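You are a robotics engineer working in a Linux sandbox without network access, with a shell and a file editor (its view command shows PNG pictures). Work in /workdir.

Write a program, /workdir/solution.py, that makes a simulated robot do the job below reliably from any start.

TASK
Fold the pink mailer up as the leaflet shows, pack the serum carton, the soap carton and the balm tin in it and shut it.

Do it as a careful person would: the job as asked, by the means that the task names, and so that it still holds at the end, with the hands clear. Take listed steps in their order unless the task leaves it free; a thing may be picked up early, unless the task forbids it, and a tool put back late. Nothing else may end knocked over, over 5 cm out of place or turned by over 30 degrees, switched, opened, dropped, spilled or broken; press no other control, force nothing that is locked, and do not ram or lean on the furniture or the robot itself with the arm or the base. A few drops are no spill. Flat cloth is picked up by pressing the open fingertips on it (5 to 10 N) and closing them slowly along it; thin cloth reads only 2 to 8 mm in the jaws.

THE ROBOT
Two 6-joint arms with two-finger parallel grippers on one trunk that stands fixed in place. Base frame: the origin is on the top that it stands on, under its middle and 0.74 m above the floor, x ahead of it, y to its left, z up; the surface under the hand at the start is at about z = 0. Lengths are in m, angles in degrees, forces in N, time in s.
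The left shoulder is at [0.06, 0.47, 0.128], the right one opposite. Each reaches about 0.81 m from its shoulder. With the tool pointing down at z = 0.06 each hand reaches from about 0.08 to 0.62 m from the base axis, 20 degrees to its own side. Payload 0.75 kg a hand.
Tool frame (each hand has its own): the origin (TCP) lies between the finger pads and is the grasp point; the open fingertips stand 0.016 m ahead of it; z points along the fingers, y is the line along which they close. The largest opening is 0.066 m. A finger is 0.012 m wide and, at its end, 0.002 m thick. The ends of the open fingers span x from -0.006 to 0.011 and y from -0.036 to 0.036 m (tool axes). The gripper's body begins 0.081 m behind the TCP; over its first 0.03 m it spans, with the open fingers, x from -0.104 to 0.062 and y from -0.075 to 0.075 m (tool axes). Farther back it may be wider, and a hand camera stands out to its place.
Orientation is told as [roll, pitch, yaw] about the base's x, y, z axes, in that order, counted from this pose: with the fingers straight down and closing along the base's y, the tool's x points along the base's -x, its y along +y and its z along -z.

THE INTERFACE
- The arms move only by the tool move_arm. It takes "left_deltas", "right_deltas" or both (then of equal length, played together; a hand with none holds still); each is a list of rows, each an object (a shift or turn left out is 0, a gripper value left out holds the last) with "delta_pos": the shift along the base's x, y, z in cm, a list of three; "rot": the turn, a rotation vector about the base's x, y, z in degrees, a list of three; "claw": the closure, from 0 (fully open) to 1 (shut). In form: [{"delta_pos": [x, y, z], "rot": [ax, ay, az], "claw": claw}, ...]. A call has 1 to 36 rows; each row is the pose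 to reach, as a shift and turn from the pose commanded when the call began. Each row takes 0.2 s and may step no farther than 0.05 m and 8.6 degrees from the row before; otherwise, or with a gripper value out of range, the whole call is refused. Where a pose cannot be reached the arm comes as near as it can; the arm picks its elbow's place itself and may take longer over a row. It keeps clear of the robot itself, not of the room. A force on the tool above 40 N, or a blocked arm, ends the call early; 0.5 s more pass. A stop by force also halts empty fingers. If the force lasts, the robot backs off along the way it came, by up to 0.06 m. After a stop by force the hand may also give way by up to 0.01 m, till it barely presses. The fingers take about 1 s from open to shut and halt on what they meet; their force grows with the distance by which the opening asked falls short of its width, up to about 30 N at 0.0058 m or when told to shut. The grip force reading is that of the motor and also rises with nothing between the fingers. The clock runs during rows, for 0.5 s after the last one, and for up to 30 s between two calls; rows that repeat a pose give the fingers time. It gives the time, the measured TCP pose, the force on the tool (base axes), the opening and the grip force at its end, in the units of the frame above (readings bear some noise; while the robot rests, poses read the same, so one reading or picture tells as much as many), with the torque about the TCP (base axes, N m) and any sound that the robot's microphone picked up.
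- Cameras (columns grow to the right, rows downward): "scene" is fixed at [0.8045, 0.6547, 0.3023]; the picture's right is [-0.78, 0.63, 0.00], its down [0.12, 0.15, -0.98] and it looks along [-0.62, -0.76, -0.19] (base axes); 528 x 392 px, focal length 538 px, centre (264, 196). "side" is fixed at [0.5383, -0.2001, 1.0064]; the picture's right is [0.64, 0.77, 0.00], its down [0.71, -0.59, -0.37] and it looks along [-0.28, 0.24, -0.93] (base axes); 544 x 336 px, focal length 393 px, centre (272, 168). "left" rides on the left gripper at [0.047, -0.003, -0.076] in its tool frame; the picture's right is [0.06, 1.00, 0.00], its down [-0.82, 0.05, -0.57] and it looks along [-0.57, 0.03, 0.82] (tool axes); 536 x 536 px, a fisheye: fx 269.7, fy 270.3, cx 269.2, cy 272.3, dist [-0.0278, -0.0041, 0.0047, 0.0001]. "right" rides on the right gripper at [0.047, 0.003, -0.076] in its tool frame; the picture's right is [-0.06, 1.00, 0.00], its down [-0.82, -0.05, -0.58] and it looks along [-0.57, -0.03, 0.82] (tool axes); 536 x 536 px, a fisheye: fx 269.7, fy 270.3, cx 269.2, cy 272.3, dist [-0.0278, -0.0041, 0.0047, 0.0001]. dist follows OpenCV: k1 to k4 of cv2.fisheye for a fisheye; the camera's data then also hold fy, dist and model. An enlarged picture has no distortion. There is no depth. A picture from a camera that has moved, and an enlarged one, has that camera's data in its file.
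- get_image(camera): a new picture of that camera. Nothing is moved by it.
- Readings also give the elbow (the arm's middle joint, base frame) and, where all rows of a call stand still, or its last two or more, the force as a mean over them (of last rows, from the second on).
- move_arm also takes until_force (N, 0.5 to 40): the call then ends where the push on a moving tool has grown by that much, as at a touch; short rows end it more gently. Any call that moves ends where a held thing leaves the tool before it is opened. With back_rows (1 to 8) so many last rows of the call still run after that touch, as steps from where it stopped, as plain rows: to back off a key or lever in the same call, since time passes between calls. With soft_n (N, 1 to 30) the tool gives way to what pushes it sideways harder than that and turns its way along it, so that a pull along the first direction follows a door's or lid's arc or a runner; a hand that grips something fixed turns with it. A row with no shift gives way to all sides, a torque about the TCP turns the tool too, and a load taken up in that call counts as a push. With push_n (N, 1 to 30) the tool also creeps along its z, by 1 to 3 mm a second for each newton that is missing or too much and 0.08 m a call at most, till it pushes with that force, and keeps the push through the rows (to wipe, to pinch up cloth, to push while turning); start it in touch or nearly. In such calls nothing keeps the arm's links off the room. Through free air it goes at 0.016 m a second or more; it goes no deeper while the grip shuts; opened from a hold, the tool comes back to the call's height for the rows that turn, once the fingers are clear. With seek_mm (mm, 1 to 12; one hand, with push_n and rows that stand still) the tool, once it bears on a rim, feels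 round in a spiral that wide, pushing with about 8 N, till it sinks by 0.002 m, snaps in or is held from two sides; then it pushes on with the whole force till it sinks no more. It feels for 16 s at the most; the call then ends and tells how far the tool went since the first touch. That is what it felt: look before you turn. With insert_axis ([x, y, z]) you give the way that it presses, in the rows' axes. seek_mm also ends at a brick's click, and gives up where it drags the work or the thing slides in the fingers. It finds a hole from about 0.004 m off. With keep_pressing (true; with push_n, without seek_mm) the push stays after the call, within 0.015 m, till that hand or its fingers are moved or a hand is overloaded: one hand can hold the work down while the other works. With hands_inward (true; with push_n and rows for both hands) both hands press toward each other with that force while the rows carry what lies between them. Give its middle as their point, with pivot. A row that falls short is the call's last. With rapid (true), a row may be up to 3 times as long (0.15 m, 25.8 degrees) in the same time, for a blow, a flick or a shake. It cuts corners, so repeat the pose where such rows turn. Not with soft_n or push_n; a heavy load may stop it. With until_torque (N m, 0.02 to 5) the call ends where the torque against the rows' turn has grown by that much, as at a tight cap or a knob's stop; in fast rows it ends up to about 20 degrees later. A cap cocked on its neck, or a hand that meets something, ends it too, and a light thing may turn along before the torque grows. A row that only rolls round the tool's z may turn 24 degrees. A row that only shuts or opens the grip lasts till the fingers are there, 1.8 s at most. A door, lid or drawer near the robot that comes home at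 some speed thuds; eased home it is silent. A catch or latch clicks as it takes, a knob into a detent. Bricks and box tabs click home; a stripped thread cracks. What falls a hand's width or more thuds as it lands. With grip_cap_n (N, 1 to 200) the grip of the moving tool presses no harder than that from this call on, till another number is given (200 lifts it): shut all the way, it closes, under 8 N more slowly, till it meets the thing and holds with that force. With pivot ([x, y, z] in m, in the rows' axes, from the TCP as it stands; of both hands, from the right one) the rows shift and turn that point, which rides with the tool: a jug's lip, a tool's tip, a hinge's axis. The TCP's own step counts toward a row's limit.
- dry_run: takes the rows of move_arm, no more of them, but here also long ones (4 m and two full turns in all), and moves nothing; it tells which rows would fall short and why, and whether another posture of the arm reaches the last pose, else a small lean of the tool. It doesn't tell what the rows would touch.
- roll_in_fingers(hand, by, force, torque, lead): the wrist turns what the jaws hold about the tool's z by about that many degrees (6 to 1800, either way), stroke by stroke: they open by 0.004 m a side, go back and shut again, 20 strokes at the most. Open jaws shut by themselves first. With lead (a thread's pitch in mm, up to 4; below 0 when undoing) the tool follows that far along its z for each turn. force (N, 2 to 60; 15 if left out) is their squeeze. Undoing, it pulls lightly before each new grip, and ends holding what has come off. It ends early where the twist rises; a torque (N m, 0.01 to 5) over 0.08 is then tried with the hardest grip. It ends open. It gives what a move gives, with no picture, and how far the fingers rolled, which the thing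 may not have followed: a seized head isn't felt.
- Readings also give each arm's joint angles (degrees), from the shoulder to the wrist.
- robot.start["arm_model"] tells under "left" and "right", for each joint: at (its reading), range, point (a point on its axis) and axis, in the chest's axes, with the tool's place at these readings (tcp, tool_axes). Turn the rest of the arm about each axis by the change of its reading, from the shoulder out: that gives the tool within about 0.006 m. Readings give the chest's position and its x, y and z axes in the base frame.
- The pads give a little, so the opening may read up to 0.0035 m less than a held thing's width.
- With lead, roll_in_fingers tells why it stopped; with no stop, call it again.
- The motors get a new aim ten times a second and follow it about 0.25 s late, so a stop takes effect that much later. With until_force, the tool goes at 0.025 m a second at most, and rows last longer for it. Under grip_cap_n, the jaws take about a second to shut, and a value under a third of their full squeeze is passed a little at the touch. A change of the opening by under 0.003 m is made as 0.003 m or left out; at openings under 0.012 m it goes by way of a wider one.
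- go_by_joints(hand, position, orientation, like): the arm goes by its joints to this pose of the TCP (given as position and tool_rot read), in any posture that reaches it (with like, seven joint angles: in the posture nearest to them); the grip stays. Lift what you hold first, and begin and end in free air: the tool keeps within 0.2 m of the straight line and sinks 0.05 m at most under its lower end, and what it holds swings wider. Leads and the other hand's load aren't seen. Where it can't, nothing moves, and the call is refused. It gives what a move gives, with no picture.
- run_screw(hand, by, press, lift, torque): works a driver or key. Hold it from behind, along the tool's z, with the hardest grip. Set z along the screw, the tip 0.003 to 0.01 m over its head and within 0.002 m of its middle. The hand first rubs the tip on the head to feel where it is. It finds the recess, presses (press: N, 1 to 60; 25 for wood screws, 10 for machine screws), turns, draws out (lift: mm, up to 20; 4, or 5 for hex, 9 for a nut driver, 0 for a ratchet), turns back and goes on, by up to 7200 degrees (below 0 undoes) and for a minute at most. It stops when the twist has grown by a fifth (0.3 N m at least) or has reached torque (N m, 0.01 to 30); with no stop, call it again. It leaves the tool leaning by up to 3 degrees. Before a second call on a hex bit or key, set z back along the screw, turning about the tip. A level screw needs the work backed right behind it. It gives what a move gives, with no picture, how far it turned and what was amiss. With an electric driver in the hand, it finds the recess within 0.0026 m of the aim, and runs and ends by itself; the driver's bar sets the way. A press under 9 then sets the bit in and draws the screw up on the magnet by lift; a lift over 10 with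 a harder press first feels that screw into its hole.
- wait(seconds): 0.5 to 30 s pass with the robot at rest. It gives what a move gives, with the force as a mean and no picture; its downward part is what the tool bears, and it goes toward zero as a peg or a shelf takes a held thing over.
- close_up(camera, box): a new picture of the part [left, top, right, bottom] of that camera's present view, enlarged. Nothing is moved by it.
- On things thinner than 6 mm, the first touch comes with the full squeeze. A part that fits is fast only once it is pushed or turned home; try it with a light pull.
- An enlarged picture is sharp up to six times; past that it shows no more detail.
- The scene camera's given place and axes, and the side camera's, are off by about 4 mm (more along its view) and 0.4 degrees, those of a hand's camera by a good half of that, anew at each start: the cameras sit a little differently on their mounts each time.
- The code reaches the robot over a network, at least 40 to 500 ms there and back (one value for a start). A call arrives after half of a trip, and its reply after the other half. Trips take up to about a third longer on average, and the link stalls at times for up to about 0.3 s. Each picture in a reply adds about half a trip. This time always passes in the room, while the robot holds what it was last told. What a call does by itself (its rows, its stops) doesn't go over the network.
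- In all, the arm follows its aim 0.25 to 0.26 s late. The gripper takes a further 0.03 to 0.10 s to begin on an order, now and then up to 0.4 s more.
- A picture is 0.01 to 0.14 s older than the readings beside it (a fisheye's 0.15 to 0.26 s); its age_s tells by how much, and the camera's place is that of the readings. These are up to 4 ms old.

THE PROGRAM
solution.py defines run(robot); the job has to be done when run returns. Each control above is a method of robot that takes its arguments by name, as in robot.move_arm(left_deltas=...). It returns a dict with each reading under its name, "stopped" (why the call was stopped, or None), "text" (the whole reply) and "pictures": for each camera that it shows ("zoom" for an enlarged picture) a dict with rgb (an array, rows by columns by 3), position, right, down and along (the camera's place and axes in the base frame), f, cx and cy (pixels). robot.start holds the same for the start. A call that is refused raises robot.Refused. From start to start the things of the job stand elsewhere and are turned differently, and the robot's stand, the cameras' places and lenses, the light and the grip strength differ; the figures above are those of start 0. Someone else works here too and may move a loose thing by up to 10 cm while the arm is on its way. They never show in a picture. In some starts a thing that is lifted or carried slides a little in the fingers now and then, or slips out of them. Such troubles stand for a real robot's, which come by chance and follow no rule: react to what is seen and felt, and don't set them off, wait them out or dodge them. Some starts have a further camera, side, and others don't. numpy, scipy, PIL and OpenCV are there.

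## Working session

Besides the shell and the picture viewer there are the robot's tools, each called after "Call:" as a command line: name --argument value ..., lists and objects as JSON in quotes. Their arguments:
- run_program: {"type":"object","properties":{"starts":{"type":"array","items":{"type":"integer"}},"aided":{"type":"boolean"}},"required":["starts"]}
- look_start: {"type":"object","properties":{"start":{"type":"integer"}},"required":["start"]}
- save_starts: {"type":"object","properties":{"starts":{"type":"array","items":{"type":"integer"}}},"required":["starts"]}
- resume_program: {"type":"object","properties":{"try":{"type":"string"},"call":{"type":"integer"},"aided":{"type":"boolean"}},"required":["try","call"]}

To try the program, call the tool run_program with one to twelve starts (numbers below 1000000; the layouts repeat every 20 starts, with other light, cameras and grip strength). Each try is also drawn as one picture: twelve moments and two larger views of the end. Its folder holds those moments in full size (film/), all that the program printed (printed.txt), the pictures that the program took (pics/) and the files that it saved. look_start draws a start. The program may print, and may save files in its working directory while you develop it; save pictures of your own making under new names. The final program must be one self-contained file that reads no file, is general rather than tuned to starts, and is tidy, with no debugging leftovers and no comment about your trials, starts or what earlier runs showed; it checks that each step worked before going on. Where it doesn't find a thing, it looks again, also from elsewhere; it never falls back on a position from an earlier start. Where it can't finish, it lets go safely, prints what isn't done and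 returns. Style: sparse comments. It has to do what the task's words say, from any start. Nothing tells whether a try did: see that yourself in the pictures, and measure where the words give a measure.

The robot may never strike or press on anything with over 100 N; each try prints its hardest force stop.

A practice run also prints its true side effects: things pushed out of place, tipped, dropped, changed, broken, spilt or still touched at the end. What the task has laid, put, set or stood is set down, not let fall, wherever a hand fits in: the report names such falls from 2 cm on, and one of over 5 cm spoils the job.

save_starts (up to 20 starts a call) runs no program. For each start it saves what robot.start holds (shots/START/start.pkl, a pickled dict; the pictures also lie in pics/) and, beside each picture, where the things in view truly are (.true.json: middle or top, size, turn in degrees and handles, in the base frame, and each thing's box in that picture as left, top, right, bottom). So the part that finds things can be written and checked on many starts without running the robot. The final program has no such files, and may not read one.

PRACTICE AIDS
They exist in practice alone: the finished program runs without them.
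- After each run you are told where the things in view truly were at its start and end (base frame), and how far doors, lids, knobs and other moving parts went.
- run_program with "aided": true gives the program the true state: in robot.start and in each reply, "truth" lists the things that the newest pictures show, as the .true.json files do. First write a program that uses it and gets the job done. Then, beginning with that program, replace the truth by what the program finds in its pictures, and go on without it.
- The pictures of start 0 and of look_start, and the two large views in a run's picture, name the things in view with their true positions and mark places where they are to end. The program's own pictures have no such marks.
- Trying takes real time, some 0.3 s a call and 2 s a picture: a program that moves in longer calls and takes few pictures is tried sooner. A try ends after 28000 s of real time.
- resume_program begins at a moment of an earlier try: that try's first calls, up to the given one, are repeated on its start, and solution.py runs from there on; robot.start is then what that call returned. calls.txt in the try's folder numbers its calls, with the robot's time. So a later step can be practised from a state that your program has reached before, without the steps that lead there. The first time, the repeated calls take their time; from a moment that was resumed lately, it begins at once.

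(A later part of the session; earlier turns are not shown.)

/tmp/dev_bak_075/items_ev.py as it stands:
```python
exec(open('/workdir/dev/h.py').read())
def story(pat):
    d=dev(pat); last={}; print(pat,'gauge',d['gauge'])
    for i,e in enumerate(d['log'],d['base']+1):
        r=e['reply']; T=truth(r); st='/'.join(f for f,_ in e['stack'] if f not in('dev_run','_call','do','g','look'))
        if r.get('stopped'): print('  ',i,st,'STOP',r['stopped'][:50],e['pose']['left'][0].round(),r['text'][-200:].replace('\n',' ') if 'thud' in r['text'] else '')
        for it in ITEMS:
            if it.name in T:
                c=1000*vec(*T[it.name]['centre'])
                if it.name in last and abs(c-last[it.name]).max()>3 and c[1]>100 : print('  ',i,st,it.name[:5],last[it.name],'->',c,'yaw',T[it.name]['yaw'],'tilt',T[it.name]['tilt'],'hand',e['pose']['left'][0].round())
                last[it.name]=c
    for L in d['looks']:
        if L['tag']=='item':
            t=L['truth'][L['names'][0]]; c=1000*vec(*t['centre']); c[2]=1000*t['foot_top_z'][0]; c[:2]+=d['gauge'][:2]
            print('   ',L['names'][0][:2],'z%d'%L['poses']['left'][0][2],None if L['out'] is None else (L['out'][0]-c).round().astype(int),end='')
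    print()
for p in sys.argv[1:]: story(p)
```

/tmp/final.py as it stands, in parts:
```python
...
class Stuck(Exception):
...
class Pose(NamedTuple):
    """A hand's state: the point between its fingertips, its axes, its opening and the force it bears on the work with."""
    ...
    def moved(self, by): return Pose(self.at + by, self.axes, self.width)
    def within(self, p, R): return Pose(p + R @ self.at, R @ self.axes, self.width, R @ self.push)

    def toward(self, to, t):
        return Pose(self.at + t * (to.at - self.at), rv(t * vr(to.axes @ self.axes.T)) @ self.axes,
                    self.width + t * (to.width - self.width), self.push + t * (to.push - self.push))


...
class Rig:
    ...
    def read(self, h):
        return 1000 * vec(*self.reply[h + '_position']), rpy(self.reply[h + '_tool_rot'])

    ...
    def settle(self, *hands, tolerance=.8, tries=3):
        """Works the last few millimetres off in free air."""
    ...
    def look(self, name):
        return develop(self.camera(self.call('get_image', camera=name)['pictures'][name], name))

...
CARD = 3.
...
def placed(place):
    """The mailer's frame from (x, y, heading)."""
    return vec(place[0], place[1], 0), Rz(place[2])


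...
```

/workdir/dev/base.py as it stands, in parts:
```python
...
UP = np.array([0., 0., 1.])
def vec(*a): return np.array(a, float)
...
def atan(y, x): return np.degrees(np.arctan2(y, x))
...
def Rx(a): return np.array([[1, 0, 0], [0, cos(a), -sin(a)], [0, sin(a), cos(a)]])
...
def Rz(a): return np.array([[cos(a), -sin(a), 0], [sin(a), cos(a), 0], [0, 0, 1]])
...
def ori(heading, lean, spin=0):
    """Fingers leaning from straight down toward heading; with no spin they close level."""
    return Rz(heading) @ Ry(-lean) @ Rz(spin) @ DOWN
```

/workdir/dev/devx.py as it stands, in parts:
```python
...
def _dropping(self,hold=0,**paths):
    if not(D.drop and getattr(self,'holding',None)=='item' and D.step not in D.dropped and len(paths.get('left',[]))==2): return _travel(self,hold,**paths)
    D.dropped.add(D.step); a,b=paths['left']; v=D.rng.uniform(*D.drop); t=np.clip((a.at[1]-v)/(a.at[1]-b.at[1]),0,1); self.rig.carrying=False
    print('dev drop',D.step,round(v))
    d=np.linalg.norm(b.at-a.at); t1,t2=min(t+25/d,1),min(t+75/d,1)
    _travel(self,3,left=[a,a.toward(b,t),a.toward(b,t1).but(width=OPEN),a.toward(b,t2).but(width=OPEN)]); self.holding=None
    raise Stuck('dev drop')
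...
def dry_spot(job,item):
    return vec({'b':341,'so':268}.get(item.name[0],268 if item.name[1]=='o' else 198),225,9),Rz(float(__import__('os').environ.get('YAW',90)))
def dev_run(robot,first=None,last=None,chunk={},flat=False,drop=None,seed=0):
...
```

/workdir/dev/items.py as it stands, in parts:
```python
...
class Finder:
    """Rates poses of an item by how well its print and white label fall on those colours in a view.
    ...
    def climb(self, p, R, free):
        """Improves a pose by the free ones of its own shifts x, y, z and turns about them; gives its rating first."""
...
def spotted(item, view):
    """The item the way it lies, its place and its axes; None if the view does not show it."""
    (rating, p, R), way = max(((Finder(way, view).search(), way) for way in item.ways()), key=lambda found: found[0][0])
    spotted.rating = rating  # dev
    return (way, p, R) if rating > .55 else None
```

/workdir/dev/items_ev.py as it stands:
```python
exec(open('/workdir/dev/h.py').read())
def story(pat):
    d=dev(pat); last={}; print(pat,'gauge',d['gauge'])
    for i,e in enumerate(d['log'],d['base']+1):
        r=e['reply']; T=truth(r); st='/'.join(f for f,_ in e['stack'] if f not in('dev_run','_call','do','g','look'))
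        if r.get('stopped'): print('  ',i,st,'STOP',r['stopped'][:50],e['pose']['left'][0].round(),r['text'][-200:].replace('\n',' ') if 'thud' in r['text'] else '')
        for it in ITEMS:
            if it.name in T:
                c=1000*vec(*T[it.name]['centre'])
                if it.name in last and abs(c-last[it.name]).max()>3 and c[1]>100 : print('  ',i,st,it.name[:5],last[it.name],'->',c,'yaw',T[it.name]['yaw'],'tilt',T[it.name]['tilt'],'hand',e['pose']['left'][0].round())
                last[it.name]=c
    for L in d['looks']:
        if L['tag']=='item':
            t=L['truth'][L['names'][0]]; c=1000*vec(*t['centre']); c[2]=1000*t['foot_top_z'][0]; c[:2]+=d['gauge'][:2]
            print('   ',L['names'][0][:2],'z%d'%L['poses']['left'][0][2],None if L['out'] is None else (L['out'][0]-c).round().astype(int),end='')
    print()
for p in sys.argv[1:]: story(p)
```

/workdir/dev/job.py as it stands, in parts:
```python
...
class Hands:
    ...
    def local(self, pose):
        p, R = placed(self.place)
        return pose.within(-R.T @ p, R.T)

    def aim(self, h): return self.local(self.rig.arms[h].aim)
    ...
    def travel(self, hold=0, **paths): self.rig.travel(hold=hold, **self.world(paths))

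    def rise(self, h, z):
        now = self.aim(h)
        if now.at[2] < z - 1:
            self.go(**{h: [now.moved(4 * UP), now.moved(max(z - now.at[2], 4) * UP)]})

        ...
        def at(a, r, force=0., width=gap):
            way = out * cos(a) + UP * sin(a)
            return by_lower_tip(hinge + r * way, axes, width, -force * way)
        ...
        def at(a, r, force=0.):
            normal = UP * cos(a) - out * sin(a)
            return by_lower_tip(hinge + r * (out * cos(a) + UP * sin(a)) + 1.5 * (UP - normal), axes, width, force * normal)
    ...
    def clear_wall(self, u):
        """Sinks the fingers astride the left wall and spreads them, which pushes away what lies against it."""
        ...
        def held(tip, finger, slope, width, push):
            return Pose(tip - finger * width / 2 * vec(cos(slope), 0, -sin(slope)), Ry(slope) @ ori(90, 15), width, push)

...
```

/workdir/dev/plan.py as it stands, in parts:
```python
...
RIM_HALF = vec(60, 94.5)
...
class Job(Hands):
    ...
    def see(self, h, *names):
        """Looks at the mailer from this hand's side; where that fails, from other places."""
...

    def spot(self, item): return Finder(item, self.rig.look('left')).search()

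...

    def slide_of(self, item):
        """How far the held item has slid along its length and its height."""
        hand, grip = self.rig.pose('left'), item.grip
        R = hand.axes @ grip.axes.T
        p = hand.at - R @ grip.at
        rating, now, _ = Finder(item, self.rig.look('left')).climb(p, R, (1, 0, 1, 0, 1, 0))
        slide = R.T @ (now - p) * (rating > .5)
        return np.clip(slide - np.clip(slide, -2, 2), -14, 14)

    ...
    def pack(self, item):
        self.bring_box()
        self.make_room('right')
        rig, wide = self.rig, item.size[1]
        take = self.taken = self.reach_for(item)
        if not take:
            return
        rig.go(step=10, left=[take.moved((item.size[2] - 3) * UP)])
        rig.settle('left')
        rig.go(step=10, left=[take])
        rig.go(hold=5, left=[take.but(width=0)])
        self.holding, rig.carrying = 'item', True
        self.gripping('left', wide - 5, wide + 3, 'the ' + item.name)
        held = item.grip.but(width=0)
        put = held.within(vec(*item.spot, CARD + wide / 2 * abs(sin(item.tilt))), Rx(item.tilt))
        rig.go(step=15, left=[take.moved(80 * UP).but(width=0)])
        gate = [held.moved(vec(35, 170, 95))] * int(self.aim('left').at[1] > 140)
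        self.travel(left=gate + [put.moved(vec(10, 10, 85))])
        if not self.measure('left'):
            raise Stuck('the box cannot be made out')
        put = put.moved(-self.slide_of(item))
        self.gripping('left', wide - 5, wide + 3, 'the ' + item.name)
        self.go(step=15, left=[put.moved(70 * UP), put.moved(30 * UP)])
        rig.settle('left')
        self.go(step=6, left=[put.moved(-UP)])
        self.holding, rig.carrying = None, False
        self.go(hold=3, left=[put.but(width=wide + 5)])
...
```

```bash
cd /workdir && cat dev/kin.py dev/model.py dev/calib.py dev/story.py; cat dev/h.py
```

```text
# ---------------------------------------------------------------- arms (lengths in mm)

ELBOW = vec(59.55, 0, 300)
FORE, HAND = 300., 199.8
TIP = vec(3.5, 0, 16)   # between the fingertips, in the tool's frame
OPEN = 66.


class Stuck(Exception):
    pass


class Pose(NamedTuple):
    """A hand's state: the point between its fingertips, its axes, its opening and the force it bears on the work with."""
    at: np.ndarray
    axes: np.ndarray
    width: float = OPEN
    push: np.ndarray = np.zeros(3)

    @property
    def tool(self): return self.at - self.axes @ TIP, self.axes
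    def but(self, **changes): return self._replace(**changes)
    def moved(self, by): return Pose(self.at + by, self.axes, self.width)
    def within(self, p, R): return Pose(p + R @ self.at, R @ self.axes, self.width, R @ self.push)

    def toward(self, to, t):
        return Pose(self.at + t * (to.at - self.at), rv(t * vr(to.axes @ self.axes.T)) @ self.axes,
                    self.width + t * (to.width - self.width), self.push + t * (to.push - self.push))


def divided(paths, now, step, turn):
    """Cuts the hands' paths into equally many short steps."""
    poses = {h: [] for h in paths}
    for i in range(max(map(len, paths.values()))):
        to = {h: path[min(i, len(path) - 1)] for h, path in paths.items()}
        n = max(max(np.linalg.norm(to[h].at - now[h].at) / step, np.linalg.norm(vr(to[h].axes @ now[h].axes.T)) / turn)
                for h in paths)
        n = max(1, int(np.ceil(n - 1e-6)))
        for h in paths:
            poses[h] += [now[h].toward(to[h], k / n) for k in range(1, n + 1)]
        now = to
    return poses


def shoulder(h): return vec(60, 470 * SIDE[h], 128)


def chain(h, q):
    m, p = -SIDE[h], shoulder(h)
    R = Rz(m * q[0])
    axes = [m * UP, R[:, 1], R[:, 1]]
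    R = R @ Ry(q[1])
    elbow = p + R @ ELBOW
    R = R @ Ry(q[2])
    wrist = elbow + R[:, 2] * FORE
    axes.append(m * R[:, 2])
    R = R @ Rz(m * q[3])
    axes.append(R[:, 1])
    R = R @ Ry(q[4]) @ Rz(m * q[5])
    axes.append(m * R[:, 2])
    return wrist + R[:, 2] * HAND, R, np.array([p, p, elbow, elbow, wrist, wrist]), np.array(axes)


def fk(h, q): return chain(h, q)[:2]


def ik(h, p, R):
    m, upper, bend = -SIDE[h], np.linalg.norm(ELBOW), atan(ELBOW[0], ELBOW[2])
    w = p - R[:, 2] * HAND - shoulder(h)
    a, r = atan(w[1], w[0]), np.hypot(w[0], w[1])
    e = np.degrees(np.arccos(np.clip((w @ w - upper ** 2 - FORE ** 2) / (2 * upper * FORE), -1, 1)))
    s = atan(r, w[2]) - atan(FORE * sin(e), upper + FORE * cos(e))
    W = (Rz(a) @ Ry(s + e)).T @ R
    return vec(m * a, s - bend, e + bend, m * atan(W[1, 2], W[0, 2]),
               atan(np.hypot(W[0, 2], W[1, 2]), W[2, 2]), m * atan(W[2, 1], -W[2, 0]))


def margin(h, pose):
    """Degrees left before the pose runs into a joint limit, a stretched arm or a straight wrist."""
    q = ik(h, *pose.tool)
    return min(q[2] - 22, 170 - q[2], 66 - q[1], q[1] + 100, 122 - q[4], q[4] - 12, 168 - abs(q[5]), 150 - abs(q[3]))


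def reachable(h, pose):
    """The pose itself or, high enough up, the nearest one within the arm's stretch."""
    for pull in range(0, 41 if pose.at[2] > 75 else 1, 4):
        near = pose.but(at=pose.at + pull * unit((shoulder(h) - pose.at) * [1, 1, 0]))
        if margin(h, near) > -3:
            return near
    raise Stuck('the %s hand cannot reach %s' % (h, pose.at.round()))


def droop(h, q, push=np.zeros(3)):
    """Each joint's sag under the arm's weight and its push, and half the width of its friction band."""
    p, R, P, A = chain(h, q)
    masses = [((P[1] + P[2]) / 2, .8, 2), ((P[2] + P[4]) / 2, .75, 3), (P[4] + R @ [-20, 0, 100], .8, 6)]
    load = vec(*[sum(np.cross(c - P[j], -.0098 * m * UP) @ A[j] for c, m, n in masses if j < n) for j in range(6)])
    pushed = (np.cross(p + R @ TIP - P, push / 1000) * A).sum(1)
    return (load * [.25, .155, .195, .55, .4, .5] - pushed * [.8, .3, .35, .9, .45, 3],
            vec(.26, .2, .55, .2, .12, .35) + abs(load) * [0, .07, 0, .2, .4, 0])


# ---------------------------------------------------------------- the mailer
# Its frame: the middle of its floor, u toward the front wall, v to the left of that, z up.

CARD = 3.


def both_sides(points): return vec(*points, *[(u, -v) for u, v in points[::-1]])


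def blank():
    """Panels by name: (parent, hinge point, hinge axis, outline on the flat blank). The floor can tip up about the back crease."""
    ear = vec((62.3, 94.5), (62.3, 146.3), (66.3, 150.3), (102.4, 150.3), (115.6, 125.8), (118.2, 94.5))
    wing = vec((-122.8, 87.8), (-123.6, 94.6), (-126.4, 102.6), (-133.2, 112.6), (-142, 120.6), (-154, 128.6),
               (-171.6, 138.8), (-209.6, 138.8), (-227.2, 87.8))
    inner = both_sides([(165.5, 56.4), (225.2, 53.6), (225.2, 42.4), (228, 40.6), (228, 21.8), (225.2, 20)])[:, ::-1]
    panels = {
        'floor': (None, (-59, 0), (0, -1), both_sides([(59, 98), (-59, 98)])),
        'front': ('floor', (59, 0), (0, -1), both_sides([(109.6, 2), (114.5, 9), (120.3, 10.7), (120.3, 95), (59, 95)])),
        'back': (None, (-59, 0), (0, 1), both_sides([(-59, 95), (-119.7, 95)])),
        'lid': ('back', (-119.7, 0), (0, 1), both_sides([(-119.7, 87.8), (-234, 87.8)])),
        'tuck': ('lid', (-234, 0), (0, 1),
                 both_sides([(-234, 82.4), (-269, 82.4), (-277, 81), (-283.3, 76.5), (-287.7, 70), (-289.2, 62)]))}
    for s in (1, -1):
        panels['front ear', s] = 'front', (0, 94.5 * s), (s, 0), ear * [1, s]
        panels['back ear', s] = 'back', (0, 94.5 * s), (s, 0), ear * [-1, s]
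        panels['outer', s] = 'floor', (0, 98 * s), (s, 0), both_sides([(98 * s, 60.4), (159.5 * s, 60.4)])[:, ::-1]
        panels['top', s] = ('outer', s), (0, 159.5 * s), (s, 0), both_sides([(159.5 * s, 56.6), (165.5 * s, 56.4)])[:, ::-1]
        panels['inner', s] = ('top', s), (0, 165.5 * s), (s, 0), inner * [1, s]
        panels['wing', s] = 'lid', (0, 87.8 * s), (s, 0), wing * [1, s]
    return panels


PANELS = blank()
HINGES = {name: (vec(*point, CARD / 2), vec(*axis, 0)) for name, (_, point, axis, _) in PANELS.items()}


def placed(place):
    """The mailer's frame from (x, y, heading)."""
    return vec(place[0], place[1], 0), Rz(place[2])


def frames(angles, base=(np.zeros(3), np.eye(3))):
    out = {None: base}
    for name, (parent, *_) in PANELS.items():
        (p, R), (hinge, axis) = out[parent], HINGES[name]
        turn = rv(axis * angles.get(name, 0.))
        out[name] = p + R @ (hinge - turn @ hinge), R @ turn
    return out




# ---------------------------------------------------------------- calibration

PARK = {h: Pose(vec(300, 400 * SIDE[h], 200), ori(-60 * SIDE[h], 0)) for h in HANDS}


def survey_poses(h, place):
    """Tool poses that show the blank from many sides."""
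    p, R = placed(place)
    home, poses = atan(*(p - shoulder(h))[1::-1]), []
    for heading, lean, spin, away, u, v in ((0, 10, 0, 200, -30, 0), (50, 35, -40, 170, -20, 20), (0, 35, 80, 150, -30, -30),
                                            (-50, 35, 40, 170, 0, 0), (0, 30, -80, 130, 0, 60), (0, 0, -130, 150, 0, 20),
                                            (0, 45, 0, 130, -20, 50), (0, 0, 60, 120, -10, 40)):
        turn = ori(home + heading * SIDE[h], lean, spin * SIDE[h])
        at = p + R @ [u, v * SIDE[h], 0] - turn @ [-.12 * away, 0, away]
        at[0] = max(at[0], 215)
        while margin(h, Pose(at, turn)) < 8 and np.linalg.norm((at - shoulder(h))[:2]) > 350:
            at[:2] += 10 * unit((shoulder(h) - at)[:2])
        if margin(h, Pose(at, turn)) > 0:
            poses.append(Pose(at, turn))
    return poses


def find_blank(rig):
    views = [rig.look('scene')]
    for h in ('right', 'left', None):
        place, seen = spot_blank(views)
        if seen > .5:
            return place
        if h:
            rig.travel(hold=3, **{h: [Pose(vec(300, 120 * SIDE[h], 230), ori(-60 * SIDE[h], 0))]})
            views.append(rig.look(h))
            rig.travel(**{h: [PARK[h]]})
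    raise Stuck('the flat mailer is nowhere to be seen')


def calibrate(rig):
    """Learns the arms' offsets and the cameras' seats from pictures of the flat blank; gives its place."""
    for h in HANDS:
        rig.jump(h, PARK[h])
    for _ in range(3):
        place, sights = find_blank(rig), {h: [] for h in HANDS}
        for h in ('right', 'left'):
            for pose in survey_poses(h, place):
                rig.travel(hold=3, **{h: [pose]})
                view = rig.look(h)
                sight = fit_view(view, place if sights[h] else spot_blank([view])[0])
                if sight:
                    sights[h].append(sight)
                    place, own, rms = solve_offsets(sum(sights.values(), []), place)
                    for name, values in zip(HANDS, own):
                        rig.arms[name].offset, rig.arms[name].mount = values[:6], values[6:]
                        rig.arms[name].aim = rig.pose(name)
            rig.travel(**{h: [PARK[h]]})
        if min(map(len, sights.values())) >= 4 and rms < 2:
            view = dict(rig.zoom(placed(place)[0], 200), doubt=np.repeat([5, .5], 3))
            shape = refine(Shape(place, {}), [view], shown({}), {}, (30, 22, 15, 9, 6, 4, 3, 2), .3)
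            print('calibrated', [len(s) for s in sights.values()], place.round(1), round(rms, 2), round(shape.fit, 2))  # dev
            if shape.fit > .5:
                rig.scene_fix = shape.cameras[0]
                return place
    raise Stuck('the cameras do not agree on where the mailer lies')
exec(open('/workdir/dev/h.py').read())
for pat in sys.argv[1:]:
    d=dev(pat); print('=====',pat,'gauge',d['gauge'])
    marks=sorted((S['calls'],n) for n,S in d['marks'].items())
    for (a,n),(b,_) in zip(marks,marks[1:]+[(d['base']+len(d['log']),'')]):
        E=d['log'][a-d['base']:b-d['base']]
        ev=[]
        for i,e in enumerate(E,a+1):
            r=e['reply']; st=[f for f,_ in e['stack'] if f not in('dev_run','_call','against','do')]
            if 'click' in r['text']: ev.append('%d:CLICK%d(%s)'%(i,r['text'].count('click'),st[-1]))
            if r.get('stopped'): ev.append('%d:STOP(%s,%s)'%(i,'/'.join(st[-2:]),r['stopped'][8:45]))
            if 'let_go' in st and 'LETGO' not in ev[-1:]: ev.append('LETGO')
        out=[]
        for L in d['looks']:
            if L['tag']=='mailer' and a<L['call']<=b:
                F=tangles({'truth':L['fresh'].values()}); pl=tplace(L['fresh'] if 'pink mailer' in L['fresh'] else L['truth'])+L['gauge']
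                e=L['got'][0]-pl; s=''
                for nm in L['names']:
                    for k in guesses(nm)[0]: s+=' %s %.0f/%s'%(sname(k),L['got'][1].get(k,0),'%.0f'%F[k] if k in F else '?')
                if s or L['fit']<.8 or abs(e*[1,1,2]).max()>3: out.append('%d f%.2f%s%s'%(L['call'],L['fit'],' e%s'%e if abs(e*[1,1,2]).max()>3 else '',s))
        print('%-22s %3d'%(n,a),' | '.join(out),' '.join(ev))
exec(open('/workdir/dev/tools.py').read().replace("os.path.abspath(__file__)","'/workdir/dev/tools.py'"))
exec(open('/workdir/dev/handmodel.py').read())
```

```bash
cd /workdir && python3 - <<'E'
import re
p='dev/plan.py'; s=open(p).read()
a=s.index("    def spot(self, item)"); b=s.index("    def slide_of(self, item)")
new='''    def spot(self, item): return spotted(item, self.rig.look('left'))

    def find(self, item):
        for x, y, yaw in ((265, 215, 80), (330, 130, 40), (300, 320, 70), (275, 10, 0), (360, 40, 20), (230, 250, 90)):
            self.rise('left', 135)
            self.rig.travel(hold=2, left=[Pose(vec(x, y, 150), Rz(yaw) @ ori(180, 8, 180))])
            found = self.spot(item)
            if found:
                return found
        raise Stuck('the %s is nowhere to be seen' % item.name)

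    def rate_in_box(self, item):
        p, R = placed(self.place)
        return Finder(item, self.rig.look('left')).climb(p + R @ [*item.spot, CARD], R, (1, 1, 0, 0, 0, 1))[0]

    def grip_for(self, item, p, R):
        """The item as it is to be held, and the pose for that. In the box or close by, the hand keeps off its walls and lid."""
        u, v, _ = self.local(Pose(p, R)).at
        near = (abs(vec(u, v)) < RIM_HALF + 65).all()
        if item.round and near and u < 12:
            item = item._replace(lean=19, spot=(2, 46))
        yaw = np.interp(p[1], [130, 190], [0, 70]) if item.round else (atan(R[1, 0], R[0, 0]) + 62) % 180 - 62
        grip = self.local(item.grip.within(p, Rz(min(yaw, 104))))
        if near:
            tilt = np.interp(abs(v), [20, 45, 94, 95], [0, 8, 8, -8]) * np.sign(v)
            grip = Pose(grip.at + 2 * UP, Rx(tilt) @ grip.axes, item.size[1] + 11)
        return item, grip.within(*placed(self.place))

    def cramped(self, take):
        """Whether a wall of the box is in the way of the fingers."""
        grip = self.local(take)
        beyond, reach = abs(grip.at[:2]) - RIM_HALF, abs(grip.axes[:2, :2]) @ [20, grip.width / 2 + 17]
        return (beyond < reach).all() and not (beyond < -reach).all()

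    def reach_for(self, item):
        """Brings the open fingers over the item till it is seen to lie right under them; gives the item as it lies and the pose
        to grip it at. There is no pose where it has fallen into the box out of the fingers' reach."""
        found, sweeps = self.find(item), 0
        for _ in range(10):
            (way, take), aim = self.grip_for(*found), self.rig.arms['left'].aim
            off, blocked = np.linalg.norm((aim.at - take.at)[:2]), self.cramped(take)
            if off > 15 or aim.at[2] > 140:
                self.rise('left', 100)
                self.rig.travel(left=[take.moved(95 * UP)] + [take.moved(38 * UP)] * (not blocked))
            elif blocked:
                u, v = self.local(take).at[:2]
                if (abs(vec(u, v)) < RIM_HALF).all() and (v < 30 or sweeps == 2):
                    return way, None
                if sweeps == 2:
                    break
                self.clear_wall(u)
                self.see('left')
                found, sweeps = self.find(item), sweeps + 1
                continue
            elif off > 7 or aim.at[2] > 70:
                self.rig.travel(left=[take.moved(38 * UP)])
            else:
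                return way, take
            self.rig.settle('left', tries=1)
            found = self.spot(item) or self.find(item)
        raise Stuck('the %s cannot be got at' % item.name)

'''
s=s[:a]+new+s[b:]
s=s.replace('''        rig, wide = self.rig, item.size[1]
        take = self.taken = self.reach_for(item)
        if not take:
            return
''','''        item, take = self.reach_for(item)
        if not take:
            return self.see('left')
        rig, wide, self.taken = self.rig, item.size[1], take
''')
s=s.replace('''        gate = [held.moved(vec(35, 170, 95))] * int(self.aim('left').at[1] > 140)
        self.travel(left=gate + [put.moved(vec(10, 10, 85))])
''','''        gate = [held.moved(vec(35, 175, 95)), held.moved(vec(item.spot[0] + 5, 140, 90))] * int(self.aim('left').at[1] > 150)
        self.travel(left=gate + [put.moved(vec(5, 10, 85))])
''')
open(p,'w').write(s)
p='dev/devx.py'; s=open(p).read()
s=s.replace("len(paths.get('left',[]))==2)","len(paths.get('left',[]))==3)")
s=s.replace("a,b=paths['left']; v=","g,a,b=paths['left']; v=")
s=s.replace("left=[a,a.toward(b,t),","left=[g,a,a.toward(b,t),")
s=s.replace("return vec({'b':341","return item,vec({'b':341")
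open(p,'w').write(s)
E
sed -i "s/(L\['out'\]\[0\]-c)/(L['out'][1]-c)/" dev/items_ev.py
grep -n "out=out" dev/devx.py
./mk "" && python3 dev/sim.py 2>&1 | tail -60
```

```text
52:            poses={k:tuple(job.rig.pose(k)) for k in HANDS},out=out,fixed=True)
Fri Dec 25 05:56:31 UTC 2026
! 184 close_side/roll_side right 1 from in- row 3 at [  6. -43. -60.]
! 185 close_side/roll_side right 0 from in- row 1 at [ 24. -39. -64.]
! 186 close_side/leave_side right 1 from frea- row 0 at [-9.  6. -8.]
! 187 close_side/leave_side/limit_grip right 1 from frea- row 0 at [-9.  6. -8.]
! 188 close_side/leave_side/limit_grip right 1 from frea- row 0 at [-9.  6. -8.]
! 189 close_side/leave_side/limit_grip right 1 from frea- row 0 at [-9.  6. -8.]
! 190 close_side/leave_side right 1 from in- row 1 at [ 24. -18. -80.]
! 191 close_side/leave_side/limit_grip right 1 from in- row 0 at [ 24. -18. -80.]
! 192 close_side/leave_side right 0 from in- row 0 at [  4. -32. -36.]

== lock_side_right
! 196 lock_side/seat_side right 3 from to- row 3 at [ 2. -0.  0.]
! 197 lock_side/seat_side right 1 from ou- row 5 at [-7.  4. -4.]
! 198 lock_side/seat_side right 4 from to- row 0 at [-2.  2. -0.]

== pack_serum
! 202 pack/bring_box/drag left 1 from ou+ row 0 at [ 6.  0. -4.]
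! 203 pack/bring_box/drag left 1 from in+ row 2 at [ 2. -6. -8.]
! 204 bring_box/release/let_side_go left 1 from in+ row 0 at [ 2. -6. -8.]
! 218 pack left 4 from frea- row 0 at [-25. -41. -44.]

== pack_soap

== pack_balm

== fold_tuck
! 252 fold_tuck/hold_tuck/take_tuck left 1 from tuck row 0 at [-5.  2.  0.]
! 253 fold_tuck/hold_tuck left 1 from tuck row 0 at [-5.  2. -0.]
! 254 fold_tuck/crease_tuck left 0 from tuck row 4 at [ 12. -12. -20.]

== fold_wing_right
! 258 fold_wing/pinch_wing left 1 from tuck row 13 at [-19.   3. -32.]
! 258 fold_wing/pinch_wing right 1 from wi- row 27 at [ 15.  -0. -88.]
! 259 fold_wing/pinch_wing left 1 from tuck row 0 at [-18.   3. -28.]
! 259 fold_wing/pinch_wing right 0 from lid row 0 at [ -5.   2. -16.]
! 260 fold_wing/leave_wing right 1 from wi- row 2 at [ -0.  -0. -88.]
! 262 fold_wing/release/leave_tuck left 1 from tuck row 0 at [-18.   3. -28.]

== fold_wing_left
! 267 fold_wing/hold_tuck/take_tuck right 1 from tuck row 0 at [-2.  4. -4.]
! 268 fold_wing/hold_tuck right 1 from tuck row 0 at [-2.  4. -4.]
! 270 fold_wing/pinch_wing right 1 from tuck row 19 at [-2.  4. -4.]
! 270 fold_wing/pinch_wing left 1 from wi+ row 27 at [ 24.   0. -80.]
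! 271 fold_wing/pinch_wing left 1 from lid row 0 at [ 5. -2.  0.]
! 271 fold_wing/pinch_wing right 1 from tuck row 0 at [-2.  4. -4.]
! 272 fold_wing/leave_wing left 2 from wi+ row 2 at [ -0.   0. -88.]
! 274 fold_wing/release/leave_tuck right 1 from tuck row 0 at [-2.  4. -4.]

== shut
! 277 shut_lid/travel/travel right 4 from tuck row 23 at [  5. -25.  -0.]
! 278 shut/shut_lid/both left 1 from back row 2 at [-5.  2.  0.]
! 278 shut/shut_lid/both right 0 from tuck row 4 at [  2. -28.  -8.]
! 279 shut/shut_lid/both left 1 from back row 22 at [-5.  2.  0.]
! 279 shut/shut_lid/both right 0 from tuck row 10 at [-12.  42. -56.]
! 280 shut/shut_lid/both left 1 from back row 0 at [-5.  2.  0.]
! 281 shut/shut_lid/both left 1 from back row 0 at [-5.  2.  0.]
! 282 shut/shut_lid/both left 1 from back row 0 at [-5.  2.  0.]
! 282 shut/shut_lid/both right 2 from tuck row 4 at [ -25.   75. -112.]

dry ok 285 calls 633 s
```

```bash
cd /workdir && python3 - <<'E'
p='dev/devx.py'; s=open(p).read()
s=s.replace("out=out,fixed=True)","out=(out[0].roll,)+out[1:] if tag=='item' and out else out,fixed=True)")
open(p,'w').write(s)
E
./mk "" && python3 dev/sim.py 2>&1 | grep -E "clear|dry|Error|Stuck|pack"; YAW=60 python3 dev/sim.py 2>&1 | grep -E "clear|dry|Error|Stuck|pack"; ./mkfinal && python3 -m py_compile solution.py && wc solution.py && grep -n "dev\b" solution.py; python3 -m pyflakes solution.py 2>&1 | head; awk 'length>135' solution.py | wc -l
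```

```text
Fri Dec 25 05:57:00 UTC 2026
! 70 fold_back_ear/fold hands clear by 13 at row 20
! 71 fold_back_ear/fold hands clear by 15 at row 0
! 153 fold_front_ear/crease_front_ear hands clear by 15 at row 2
== pack_serum
! 202 pack/bring_box/drag left 1 from ou+ row 0 at [ 6.  0. -4.]
! 203 pack/bring_box/drag left 1 from in+ row 2 at [ 2. -6. -8.]
! 218 pack left 4 from frea- row 0 at [-25. -41. -44.]
== pack_soap
== pack_balm
dry ok 285 calls 633 s
! 70 fold_back_ear/fold hands clear by 13 at row 20
! 71 fold_back_ear/fold hands clear by 15 at row 0
! 153 fold_front_ear/crease_front_ear hands clear by 15 at row 2
== pack_serum
! 202 pack/bring_box/drag left 1 from ou+ row 0 at [ 6.  0. -4.]
! 203 pack/bring_box/drag left 1 from in+ row 2 at [ 2. -6. -8.]
! 218 pack left 4 from frea- row 0 at [-25. -41. -44.]
== pack_soap
== pack_balm
dry ok 285 calls 631 s
 1648 10277 80655 solution.py
python3.13: No module named pyflakes
4
```

```bash
cd /workdir && cat dev/vision.py dev/track.py
```

```text
# ---------------------------------------------------------------- seeing

def project(view, points):
    x, y, z = np.moveaxis((points - view['position']) @ view['axes'], -1, 0)
    if view.get('model') == 'fisheye':
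        r = np.hypot(x, y) + 1e-9
        t = np.arctan2(r, z)
        s = t * np.polyval([*view['dist'][::-1], 1], t * t) / r
    else:
        s = 1 / np.maximum(z, 1.)
    return np.stack([view['cx'] + view['f'] * x * s, view['cy'] + view.get('fy', view['f']) * y * s], -1)


def rays(view, pixels):
    x, y = (pixels[..., 0] - view['cx']) / view['f'], (pixels[..., 1] - view['cy']) / view.get('fy', view['f'])
    z = np.ones_like(x)
    if view.get('model') == 'fisheye':
        t = r = np.hypot(x, y) + 1e-9
        for _ in range(5):
            t = r / np.polyval([*view['dist'][::-1], 1], t * t)
        x, y, z = x / r * np.sin(t), y / r * np.sin(t), np.cos(t)
    d = np.stack([x, y, z], -1) @ view['axes'].T
    return d / np.linalg.norm(d, axis=-1, keepdims=True)


def sample(image, pixels, outside=np.nan):
    return ndi.map_coordinates(image, [pixels[..., 1] - .5, pixels[..., 0] - .5], order=1, cval=outside)


def shifted(view, change):
    return dict(view, position=view['position'] + change[:3], axes=rv(change[3:6]) @ view['axes'])


def develop(view):
    """Adds maps of brightness (1 on the table), of tint, and of pinkness (0 on grey, 1 on the mailer)."""
    rgb = cv2.GaussianBlur(view['rgb'].astype(np.float32), (0, 0), .7) + 6
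    red, blue, light = np.log(rgb[..., 0] / rgb[..., 1]), np.log(rgb[..., 2] / rgb[..., 1]), rgb.mean(2)
    lit = light > .6 * np.percentile(light, 85)
    grey = lit & (red < np.percentile(red[lit], 5) + .2)
    red, blue = red - np.median(red[grey]), blue - np.median(blue[grey])
    pink = np.clip((red + 2 * np.minimum(blue, 0) + 3 * np.minimum(red - blue, 0)) / .4, 0, 1.3)
    return dict(view, light=light / np.percentile(light[lit], 60), tint=(red, blue), pink=pink)


def flat_blank(scale):
    mask = np.zeros((int(640 * scale),) * 2, np.float32)
    for *_, outline in PANELS.values():
        cv2.fillPoly(mask, [np.round(((outline[:, ::-1] + 320) * scale - .5) * 16).astype(np.int32)], 1, shift=4)
    return mask


def rim_points():
    mask, points, normals = flat_blank(2), [], []
    def solid(p): return mask[int((p[0] + 320) * 2), int((p[1] + 320) * 2)] > 0
    for *_, outline in PANELS.values():
        for a, b in zip(outline, np.roll(outline, -1, 0)):
            along = unit(b - a)
            for s in np.arange(3, np.linalg.norm(b - a) - 2, 5):
                for n in (along[::-1] * [1, -1], along[::-1] * [-1, 1]):
                    p = a + s * along
                    if solid(p - 1.5 * n) and not solid(p + 1.5 * n) and not solid(p + 7 * n):
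                        points.append((*p, CARD))
                        normals.append((*n, 0))
    return vec(*points), vec(*normals)


RIM, RIM_NORMALS = rim_points()


def spot_blank(views):
    """Slides the blank's shape over the table as the views show it; gives its place and how much of it is seen."""
    cell = 5
    x, y = np.meshgrid(np.arange(-250, 800, cell), np.arange(-700, 700, cell), indexing='ij')
    table = np.stack([x + cell / 2, y + cell / 2, 0 * x + CARD], -1)
    votes = np.zeros(x.shape, np.float32)
    for view in views:
        at = project(view, table)
        pink, light = sample(view['pink'], at, 0), sample(view['light'], at, 0)
        votes += np.where(light < .35, 0, np.where(pink > .5, 1, np.where(light > .6, -1, 0))) * (x > -30)
    shape, best = flat_blank(1 / cell), (-np.inf, None)
    shape -= .5 * (cv2.dilate(shape, np.ones((9, 9))) - shape)
    for heading in range(-180, 180, 3):
        turned = cv2.warpAffine(shape, cv2.getRotationMatrix2D((63.5, 63.5), heading, 1), shape.shape)
        score = cv2.matchTemplate(votes, turned, cv2.TM_CCORR)
        i, j = np.unravel_index(score.argmax(), score.shape)
        if score[i, j] > best[0]:
            best = score[i, j], vec(x[i, j] + 320, y[i, j] + 320, heading)
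    return best[1], best[0] / shape.clip(0).sum()


def fit_view(view, place, reach=(26, 18, 12, 7, 4, 3)):
    """Finds where the camera stands relative to the flat blank, from the blank's rim."""
    p, R = placed(place)
    points, outward = p + RIM @ R.T, RIM_NORMALS @ R.T
    change, rows = np.zeros(6), np.arange(len(points))
    for wide in reach:
        now = shifted(view, change)
        at = project(now, points)
        normal = (project(now, points + np.cross(outward, UP)) - at)[:, ::-1] * [1, -1]
        normal *= np.sign(((project(now, points + outward) - at) * normal).sum(1, keepdims=True))
        normal /= np.linalg.norm(normal, axis=1, keepdims=True) + 1e-9
        steps = np.arange(-wide - 3, wide + 3.01, .5)
        line = at[:, None] + normal[:, None] * steps[:, None]
        pink, light = sample(view['pink'], line), sample(view['light'], line, 0)
        drop = np.nan_to_num((pink * light.clip(0, .5) * 2)[:, :-4] - (pink * light.clip(0, .5) * 2)[:, 4:])
        k = drop[:, 4:-4].argmax(1) + 4
        a, b, c = drop[rows, k - 1], drop[rows, k], drop[rows, k + 1]
        good = (b > .22) & (light[rows, k + 8] > .55 * light[rows, k - 4]) & (light[rows, k - 4] > .3)
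        if good.sum() < 30:
            return None
        target = at + normal * (steps[k + 2] + np.clip(.25 * (a - c) / np.minimum(a - 2 * b + c, -1e-6), -.5, .5))[:, None]
        fit = least_squares(lambda x: np.r_[((project(shifted(view, x), points[good]) - target[good]) * normal[good]).sum(1),
                                            x[:3] / 60, x[3:] / 10], change, loss='cauchy', f_scale=wide / 6)
        change = fit.x
    close = abs(fit.fun[:-6]) < .8
    if close.sum() < 45 or close.mean() < .6:
        return None
    found = shifted(view, change)
    spread = np.linalg.inv(fit.jac.T @ fit.jac) * .7 ** 2 + np.diag([.4] * 3 + [.08] * 3) ** 2
    return dict(view=view, position=R.T @ (found['position'] - p), axes=R.T @ found['axes'],
                weight=np.linalg.inv(np.linalg.cholesky(spread)))


def solve_offsets(sights, place):
    """The mailer's place, and each arm's joint offsets and camera seat, that best explain the sights."""
    prior = np.tile([2, 1.5, 2, 4, 3, 2] + [2] * 3 + [.25] * 3, 2)

    def errors(x):
        (p, R), out = placed(x[:3]), [x[3:] / prior]
        for sight in sights:
            view = sight['view']
            own = x[3:].reshape(2, 12)[HANDS.index(view['name'])]
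            at, axes = seated(view, own[:6], own[6:])
            out.append(sight['weight'] @ np.r_[p + R @ sight['position'] - at, vr(R @ sight['axes'] @ axes.T)])
        return np.concatenate(out)
    fit = least_squares(errors, np.r_[place, np.zeros(24)], loss='soft_l1', f_scale=2)
    return fit.x[:3], fit.x[3:].reshape(2, 12), np.sqrt(np.mean(fit.fun ** 2))


NAMES = list(PANELS)


def panel_map():
    labels = np.full((1280, 1280), -1, np.int16)
    for k, (*_, outline) in enumerate(PANELS.values()):
        cv2.fillPoly(labels, [np.round(((outline[:, ::-1] + 320) * 2 - .5) * 16).astype(np.int32)], k, shift=4)
    return labels


LABELS = panel_map()


def panel_at(points):
    i = np.clip((points + 320) * 2, 0, 1279).astype(int)
    return LABELS[i[..., 0], i[..., 1]]


def edge_points():
    """Points along the panels' outlines: panel, panel across the crease (or -1), place and outward normal."""
    rows = []
    for k, (*_, outline) in enumerate(PANELS.values()):
        for a, b in zip(outline, np.roll(outline, -1, 0)):
            count, out = round(np.linalg.norm(b - a) / 6), unit(b - a)[::-1] * [1, -1]
            for t in (np.arange(count) + .5) / max(count, 1):
                p = a + t * (b - a)
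                n = -out if panel_at(p + 1.2 * out) == k else out
                rows.append((k, panel_at(p + .8 * n), *p, 0, *n, 0))
    rows = vec(*rows)
    return rows[:, 0].astype(int), rows[:, 1].astype(int), rows[:, 2:5], rows[:, 5:]


EDGE_PANEL, EDGE_NEXT, EDGE_AT, EDGE_OUT = edge_points()


def carried(*names):
    """Which panels swing with these creases."""
    moved = set(names)
    for name, (parent, *_) in PANELS.items():
        if parent in moved:
            moved.add(name)
    return np.array([name in moved for name in NAMES])


class Shape:
    """The mailer at a place, with its creases at given angles."""

    def __init__(self, place, angles):
        self.place, self.angles = place, angles
        self.frames = frames(angles, placed(place))
        self.P, self.R = (np.array([self.frames[name][i] for name in NAMES]) for i in (0, 1))

    def nearest(self, eye, points):
        """How far along each sight line the first panel lies, with the given point at 1."""
        start, way = np.einsum('kji,kj->ki', self.R, eye - self.P)[:, None], (points - eye) @ self.R
        t = (CARD / 2 - start[..., 2]) / (way[..., 2] + 1e-9)
        hit = panel_at(start[..., :2] + t[..., None] * way[..., :2]) == np.arange(len(NAMES))[:, None]
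        return np.where(hit & (t > 0), t, np.inf).min(0)

    def edges(self, view, panels):
        """Those edges of the panels that the view should show."""
        eye, pick = view['position'], panels[EDGE_PANEL]
        k, beyond = EDGE_PANEL[pick], EDGE_NEXT[pick]
        R, face = self.R[k], self.R[k, :, 2]
        out = np.einsum('nij,nj->ni', R, EDGE_OUT[pick])
        points = self.P[k] + np.einsum('nij,nj->ni', R, EDGE_AT[pick] + CARD / 2 * UP)
        sight = (points - eye) / np.linalg.norm(points - eye, axis=1, keepdims=True)
        facing = -(face * sight).sum(1)
        bend = np.where(beyond < 0, 0, atan(-(self.R[beyond, :, 2] * out).sum(1), (self.R[beyond, :, 2] * face).sum(1)))
        points += np.sign(facing)[:, None] * CARD / 2 * (face - out * np.clip(bend / 90, -1, 1)[:, None])
        along = np.cross(face, out)
        aside = np.cross(along, sight)
        aside *= np.sign((aside * out).sum(1, keepdims=True)) / np.linalg.norm(aside, axis=1, keepdims=True)
        at = project(view, points)
        normal = (project(view, points + along) - at)[:, ::-1] * [1, -1]
        normal *= np.sign(((project(view, points + aside) - at) * normal).sum(1, keepdims=True))
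        normal /= np.linalg.norm(normal, axis=1, keepdims=True) + 1e-9
        seen = ((self.nearest(eye, points - 2 * aside) > 1 - 1 / np.linalg.norm(points - eye, axis=1)) & (abs(facing) > .08)
                & ((beyond < 0) | (abs(bend) > 30)) & (sample(view['light'], at - 3 * normal, 0) > .2))
        rim = np.isinf(self.nearest(eye, points + 5 * aside))
        return dict(panel=k[seen], points=points[seen], aside=aside[seen], at=at[seen], normal=normal[seen], rim=rim[seen])


def edge_strength(view, edges, reach):
    """Along each edge's normal, how much the picture looks like that edge; NaN where something dark hides it."""
    steps = np.arange(-reach - 2.5, reach + 2.51, .5)
    line = edges['at'][:, None] + edges['normal'][:, None] * steps[:, None]
    pink, light = sample(view['pink'], line).clip(0, 1), sample(view['light'], line)
    inside, outside = np.s_[:, 2:-8], np.s_[:, 8:-2]
    drop, shade = pink[inside] - pink[outside], abs(np.log(light[inside] / light[outside]))
    strength = np.where(edges['rim'][:, None], 1.6 * drop, np.maximum(2.2 * drop, 3 * shade + abs(drop)) * (pink[inside] > .5))
    dark = (light < .33) & (pink < .8) | (light < .16)
    return steps[5:-5], np.where(dark[:, :-10] | dark[:, 10:] & (light[:, 10:] < .28), np.nan, strength)


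def agreement(shape, views, panels):
    total = 0.
    for view in views:
        edges = shape.edges(view, panels)
        strength = edge_strength(view, edges, 1.5)[1]
        clear = ~np.isnan(strength).any(1)
        total += (strength[clear].max(1, initial=0).clip(0, 1) - np.where(edges['rim'], .5, .4)[clear]).sum()
    return total


def search_place(shape, views, panels, reach, turn, step):
    """The place nearby at which the most of the outline has pink inside it and none outside."""
    shifts = np.stack(np.meshgrid(*[np.arange(-reach, reach + 1, step)] * 2, [0]), -1).reshape(-1, 1, 3)
    turns, centre = np.arange(-turn, turn + .1, step / 2), placed(shape.place)[0]
    score = -1e-4 * (abs(turns)[:, None] + abs(shifts).sum((1, 2)))
    for view in views:
        edges = shape.edges(dict(view, light=np.ones_like(view['light'])), panels)
        votes = np.where(view['light'] < .3, 0, view['pink'].clip(.2, .7) * 4 - 1.8)
        for sign in (1, -1):
            points = (edges['points'] - sign * step * edges['aside'])[edges['rim']][::1 + step // 4] - centre
            for i, a in enumerate(turns):
                score[i] += sign * sample(votes, project(view, centre + shifts + points @ Rz(a).T), 0).sum(1)
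    i, j = np.unravel_index(score.argmax(), score.shape)
    return shape.place + [*shifts[j, 0, :2], turns[i]]


def refine(shape, views, panels, doubts, reach=(9, 6, 4, 3, 2), loose=30):
    """Draws the model's edges onto those in the views, whose cameras may be a little off; also tells how well they fit."""
    names, first = list(doubts), shape
    prior = np.r_[loose, loose, loose / 2, list(doubts.values()), np.concatenate([view['doubt'] for view in views])]
    x, n = np.zeros(len(prior)), 3 + len(names)
    for wide in reach:
        rows, gaps, noise, found = [], [], [], []
        for i, view in enumerate(views):
            view = shifted(view, x[n + 6 * i:])
            edges = shape.edges(view, panels)
            steps, strength = edge_strength(view, edges, wide)
            clear = ~np.isnan(strength[:, len(steps) // 2])
            strength = np.nan_to_num(strength)
            best = (strength.clip(0, 1.2) + .3 * strength - .25 * (steps / wide) ** 2).argmax(1)
            good = strength[np.arange(len(best)), best] > .4
            found.append((good & (abs(steps[best]) < 1.6))[clear & edges['rim']])
            points, panel = edges['points'][good], edges['panel'][good]
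            pull = np.stack([((project(view, points + e) - edges['at'][good]) * edges['normal'][good]).sum(1) for e in np.eye(3)], 1)
            J = np.zeros((len(points), len(x)))
            J[:, :2], J[:, 2] = pull[:, :2], np.radians(np.cross(points - shape.frames[None][0], pull)[:, 2])
            for j, name in enumerate(names, 3):
                (p, R), (hinge, axis) = shape.frames[name], HINGES[name]
                J[:, j] = np.radians(np.cross(points - p - R @ hinge, pull) @ R @ axis) * carried(name)[panel]
            J[:, n + 6 * i:n + 6 * i + 6] = -np.c_[pull, np.radians(np.cross(points - view['position'], pull))]
            rows.append(J)
            gaps.append(steps[best][good])
            noise.append(np.where(edges['rim'], 2, 5)[good])
        J, gaps, noise, change = np.concatenate(rows), np.concatenate(gaps), np.concatenate(noise), 0 * x
        for scale in (wide, wide / 2, wide / 3, wide / 3):
            weighted = J.T / noise ** 2 / (1 + ((gaps - J @ change) / scale) ** 2)
            spread = np.linalg.inv(weighted @ J + np.diag(prior ** -2))
            change = spread @ (weighted @ gaps - x / prior ** 2)
        x += change
        shape = Shape(first.place + x[:3], {**first.angles, **{name: first.angles.get(name, 0) + a for name, a in zip(names, x[3:])}})
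    shape.cameras, shape.fit = x[n:].reshape(-1, 6), sum(map(np.sum, found)) / max(sum(map(len, found)), 80)
    shape.found, shape.rims = [int(f.sum()) for f in found], [len(f) for f in found]  # dev
    return shape


def side_wall(s, *angles): return {(name, s): a for name, a in zip(('outer', 'top', 'inner'), angles)}


def guesses(name):
    """The ways in which a crease may stand; a side wall's three are tried together."""
    if name[0] == 'outer':
        return [side_wall(name[1], a, b * .6, b * .4) for a in range(0, 73, 6) for b in range(0, 136, 9)] + [side_wall(name[1], 90, 85, 95)]
    least, most = (-24, 90) if name == 'lid' else (-60, 123) if name[0] == 'front ear' else (0, 123)
    return [{name: a} for a in range(least, most + 1, 3)]


def shown(angles):
    """All panels but those inside a closed side wall or under the shut lid."""
    hidden = [(ear, s) for s in (1, -1) for ear in ('front ear', 'back ear') if angles.get(('outer', s), 0) > 80]
    if angles.get('lid', 0) > 80:
        hidden += ['tuck'] + [(name, s) for s in (1, -1) for name in ('wing', 'inner')]
    return ~carried(*hidden)


def follow(shape, views, names, reach=12, turn=4, step=3):
    """Finds the mailer near where it was, then the named creases' angles."""
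    def doubts(angles, panels): return {name: 3 for name, a in angles.items() if (a or name in names) and panels[NAMES.index(name)]}
    steady = shown(shape.angles) & ~carried(*names)
    place = search_place(shape, views, steady, reach, turn, step)
    shape = refine(Shape(place, shape.angles), views, steady, doubts(shape.angles, steady))
    aligned, angles = [shifted(view, change) for view, change in zip(views, shape.cameras)], shape.angles
    for i, name in enumerate(names):
        panels = carried(name) & ~carried(*names[i + 1:])
        angles = max(({**angles, **guess} for guess in guesses(name)),
                     key=lambda guess: agreement(Shape(shape.place, guess), aligned, panels & shown(guess)))
    return refine(Shape(shape.place, angles), views, shown(angles), doubts(angles, shown(angles)), (5, 4, 3, 2))
```

```bash
cd /workdir && rm -rf /tmp/dev_bak_077 && cp -r dev /tmp/dev_bak_077 && cp solution.py /tmp/final_077.py
```

```text
(no output)
```

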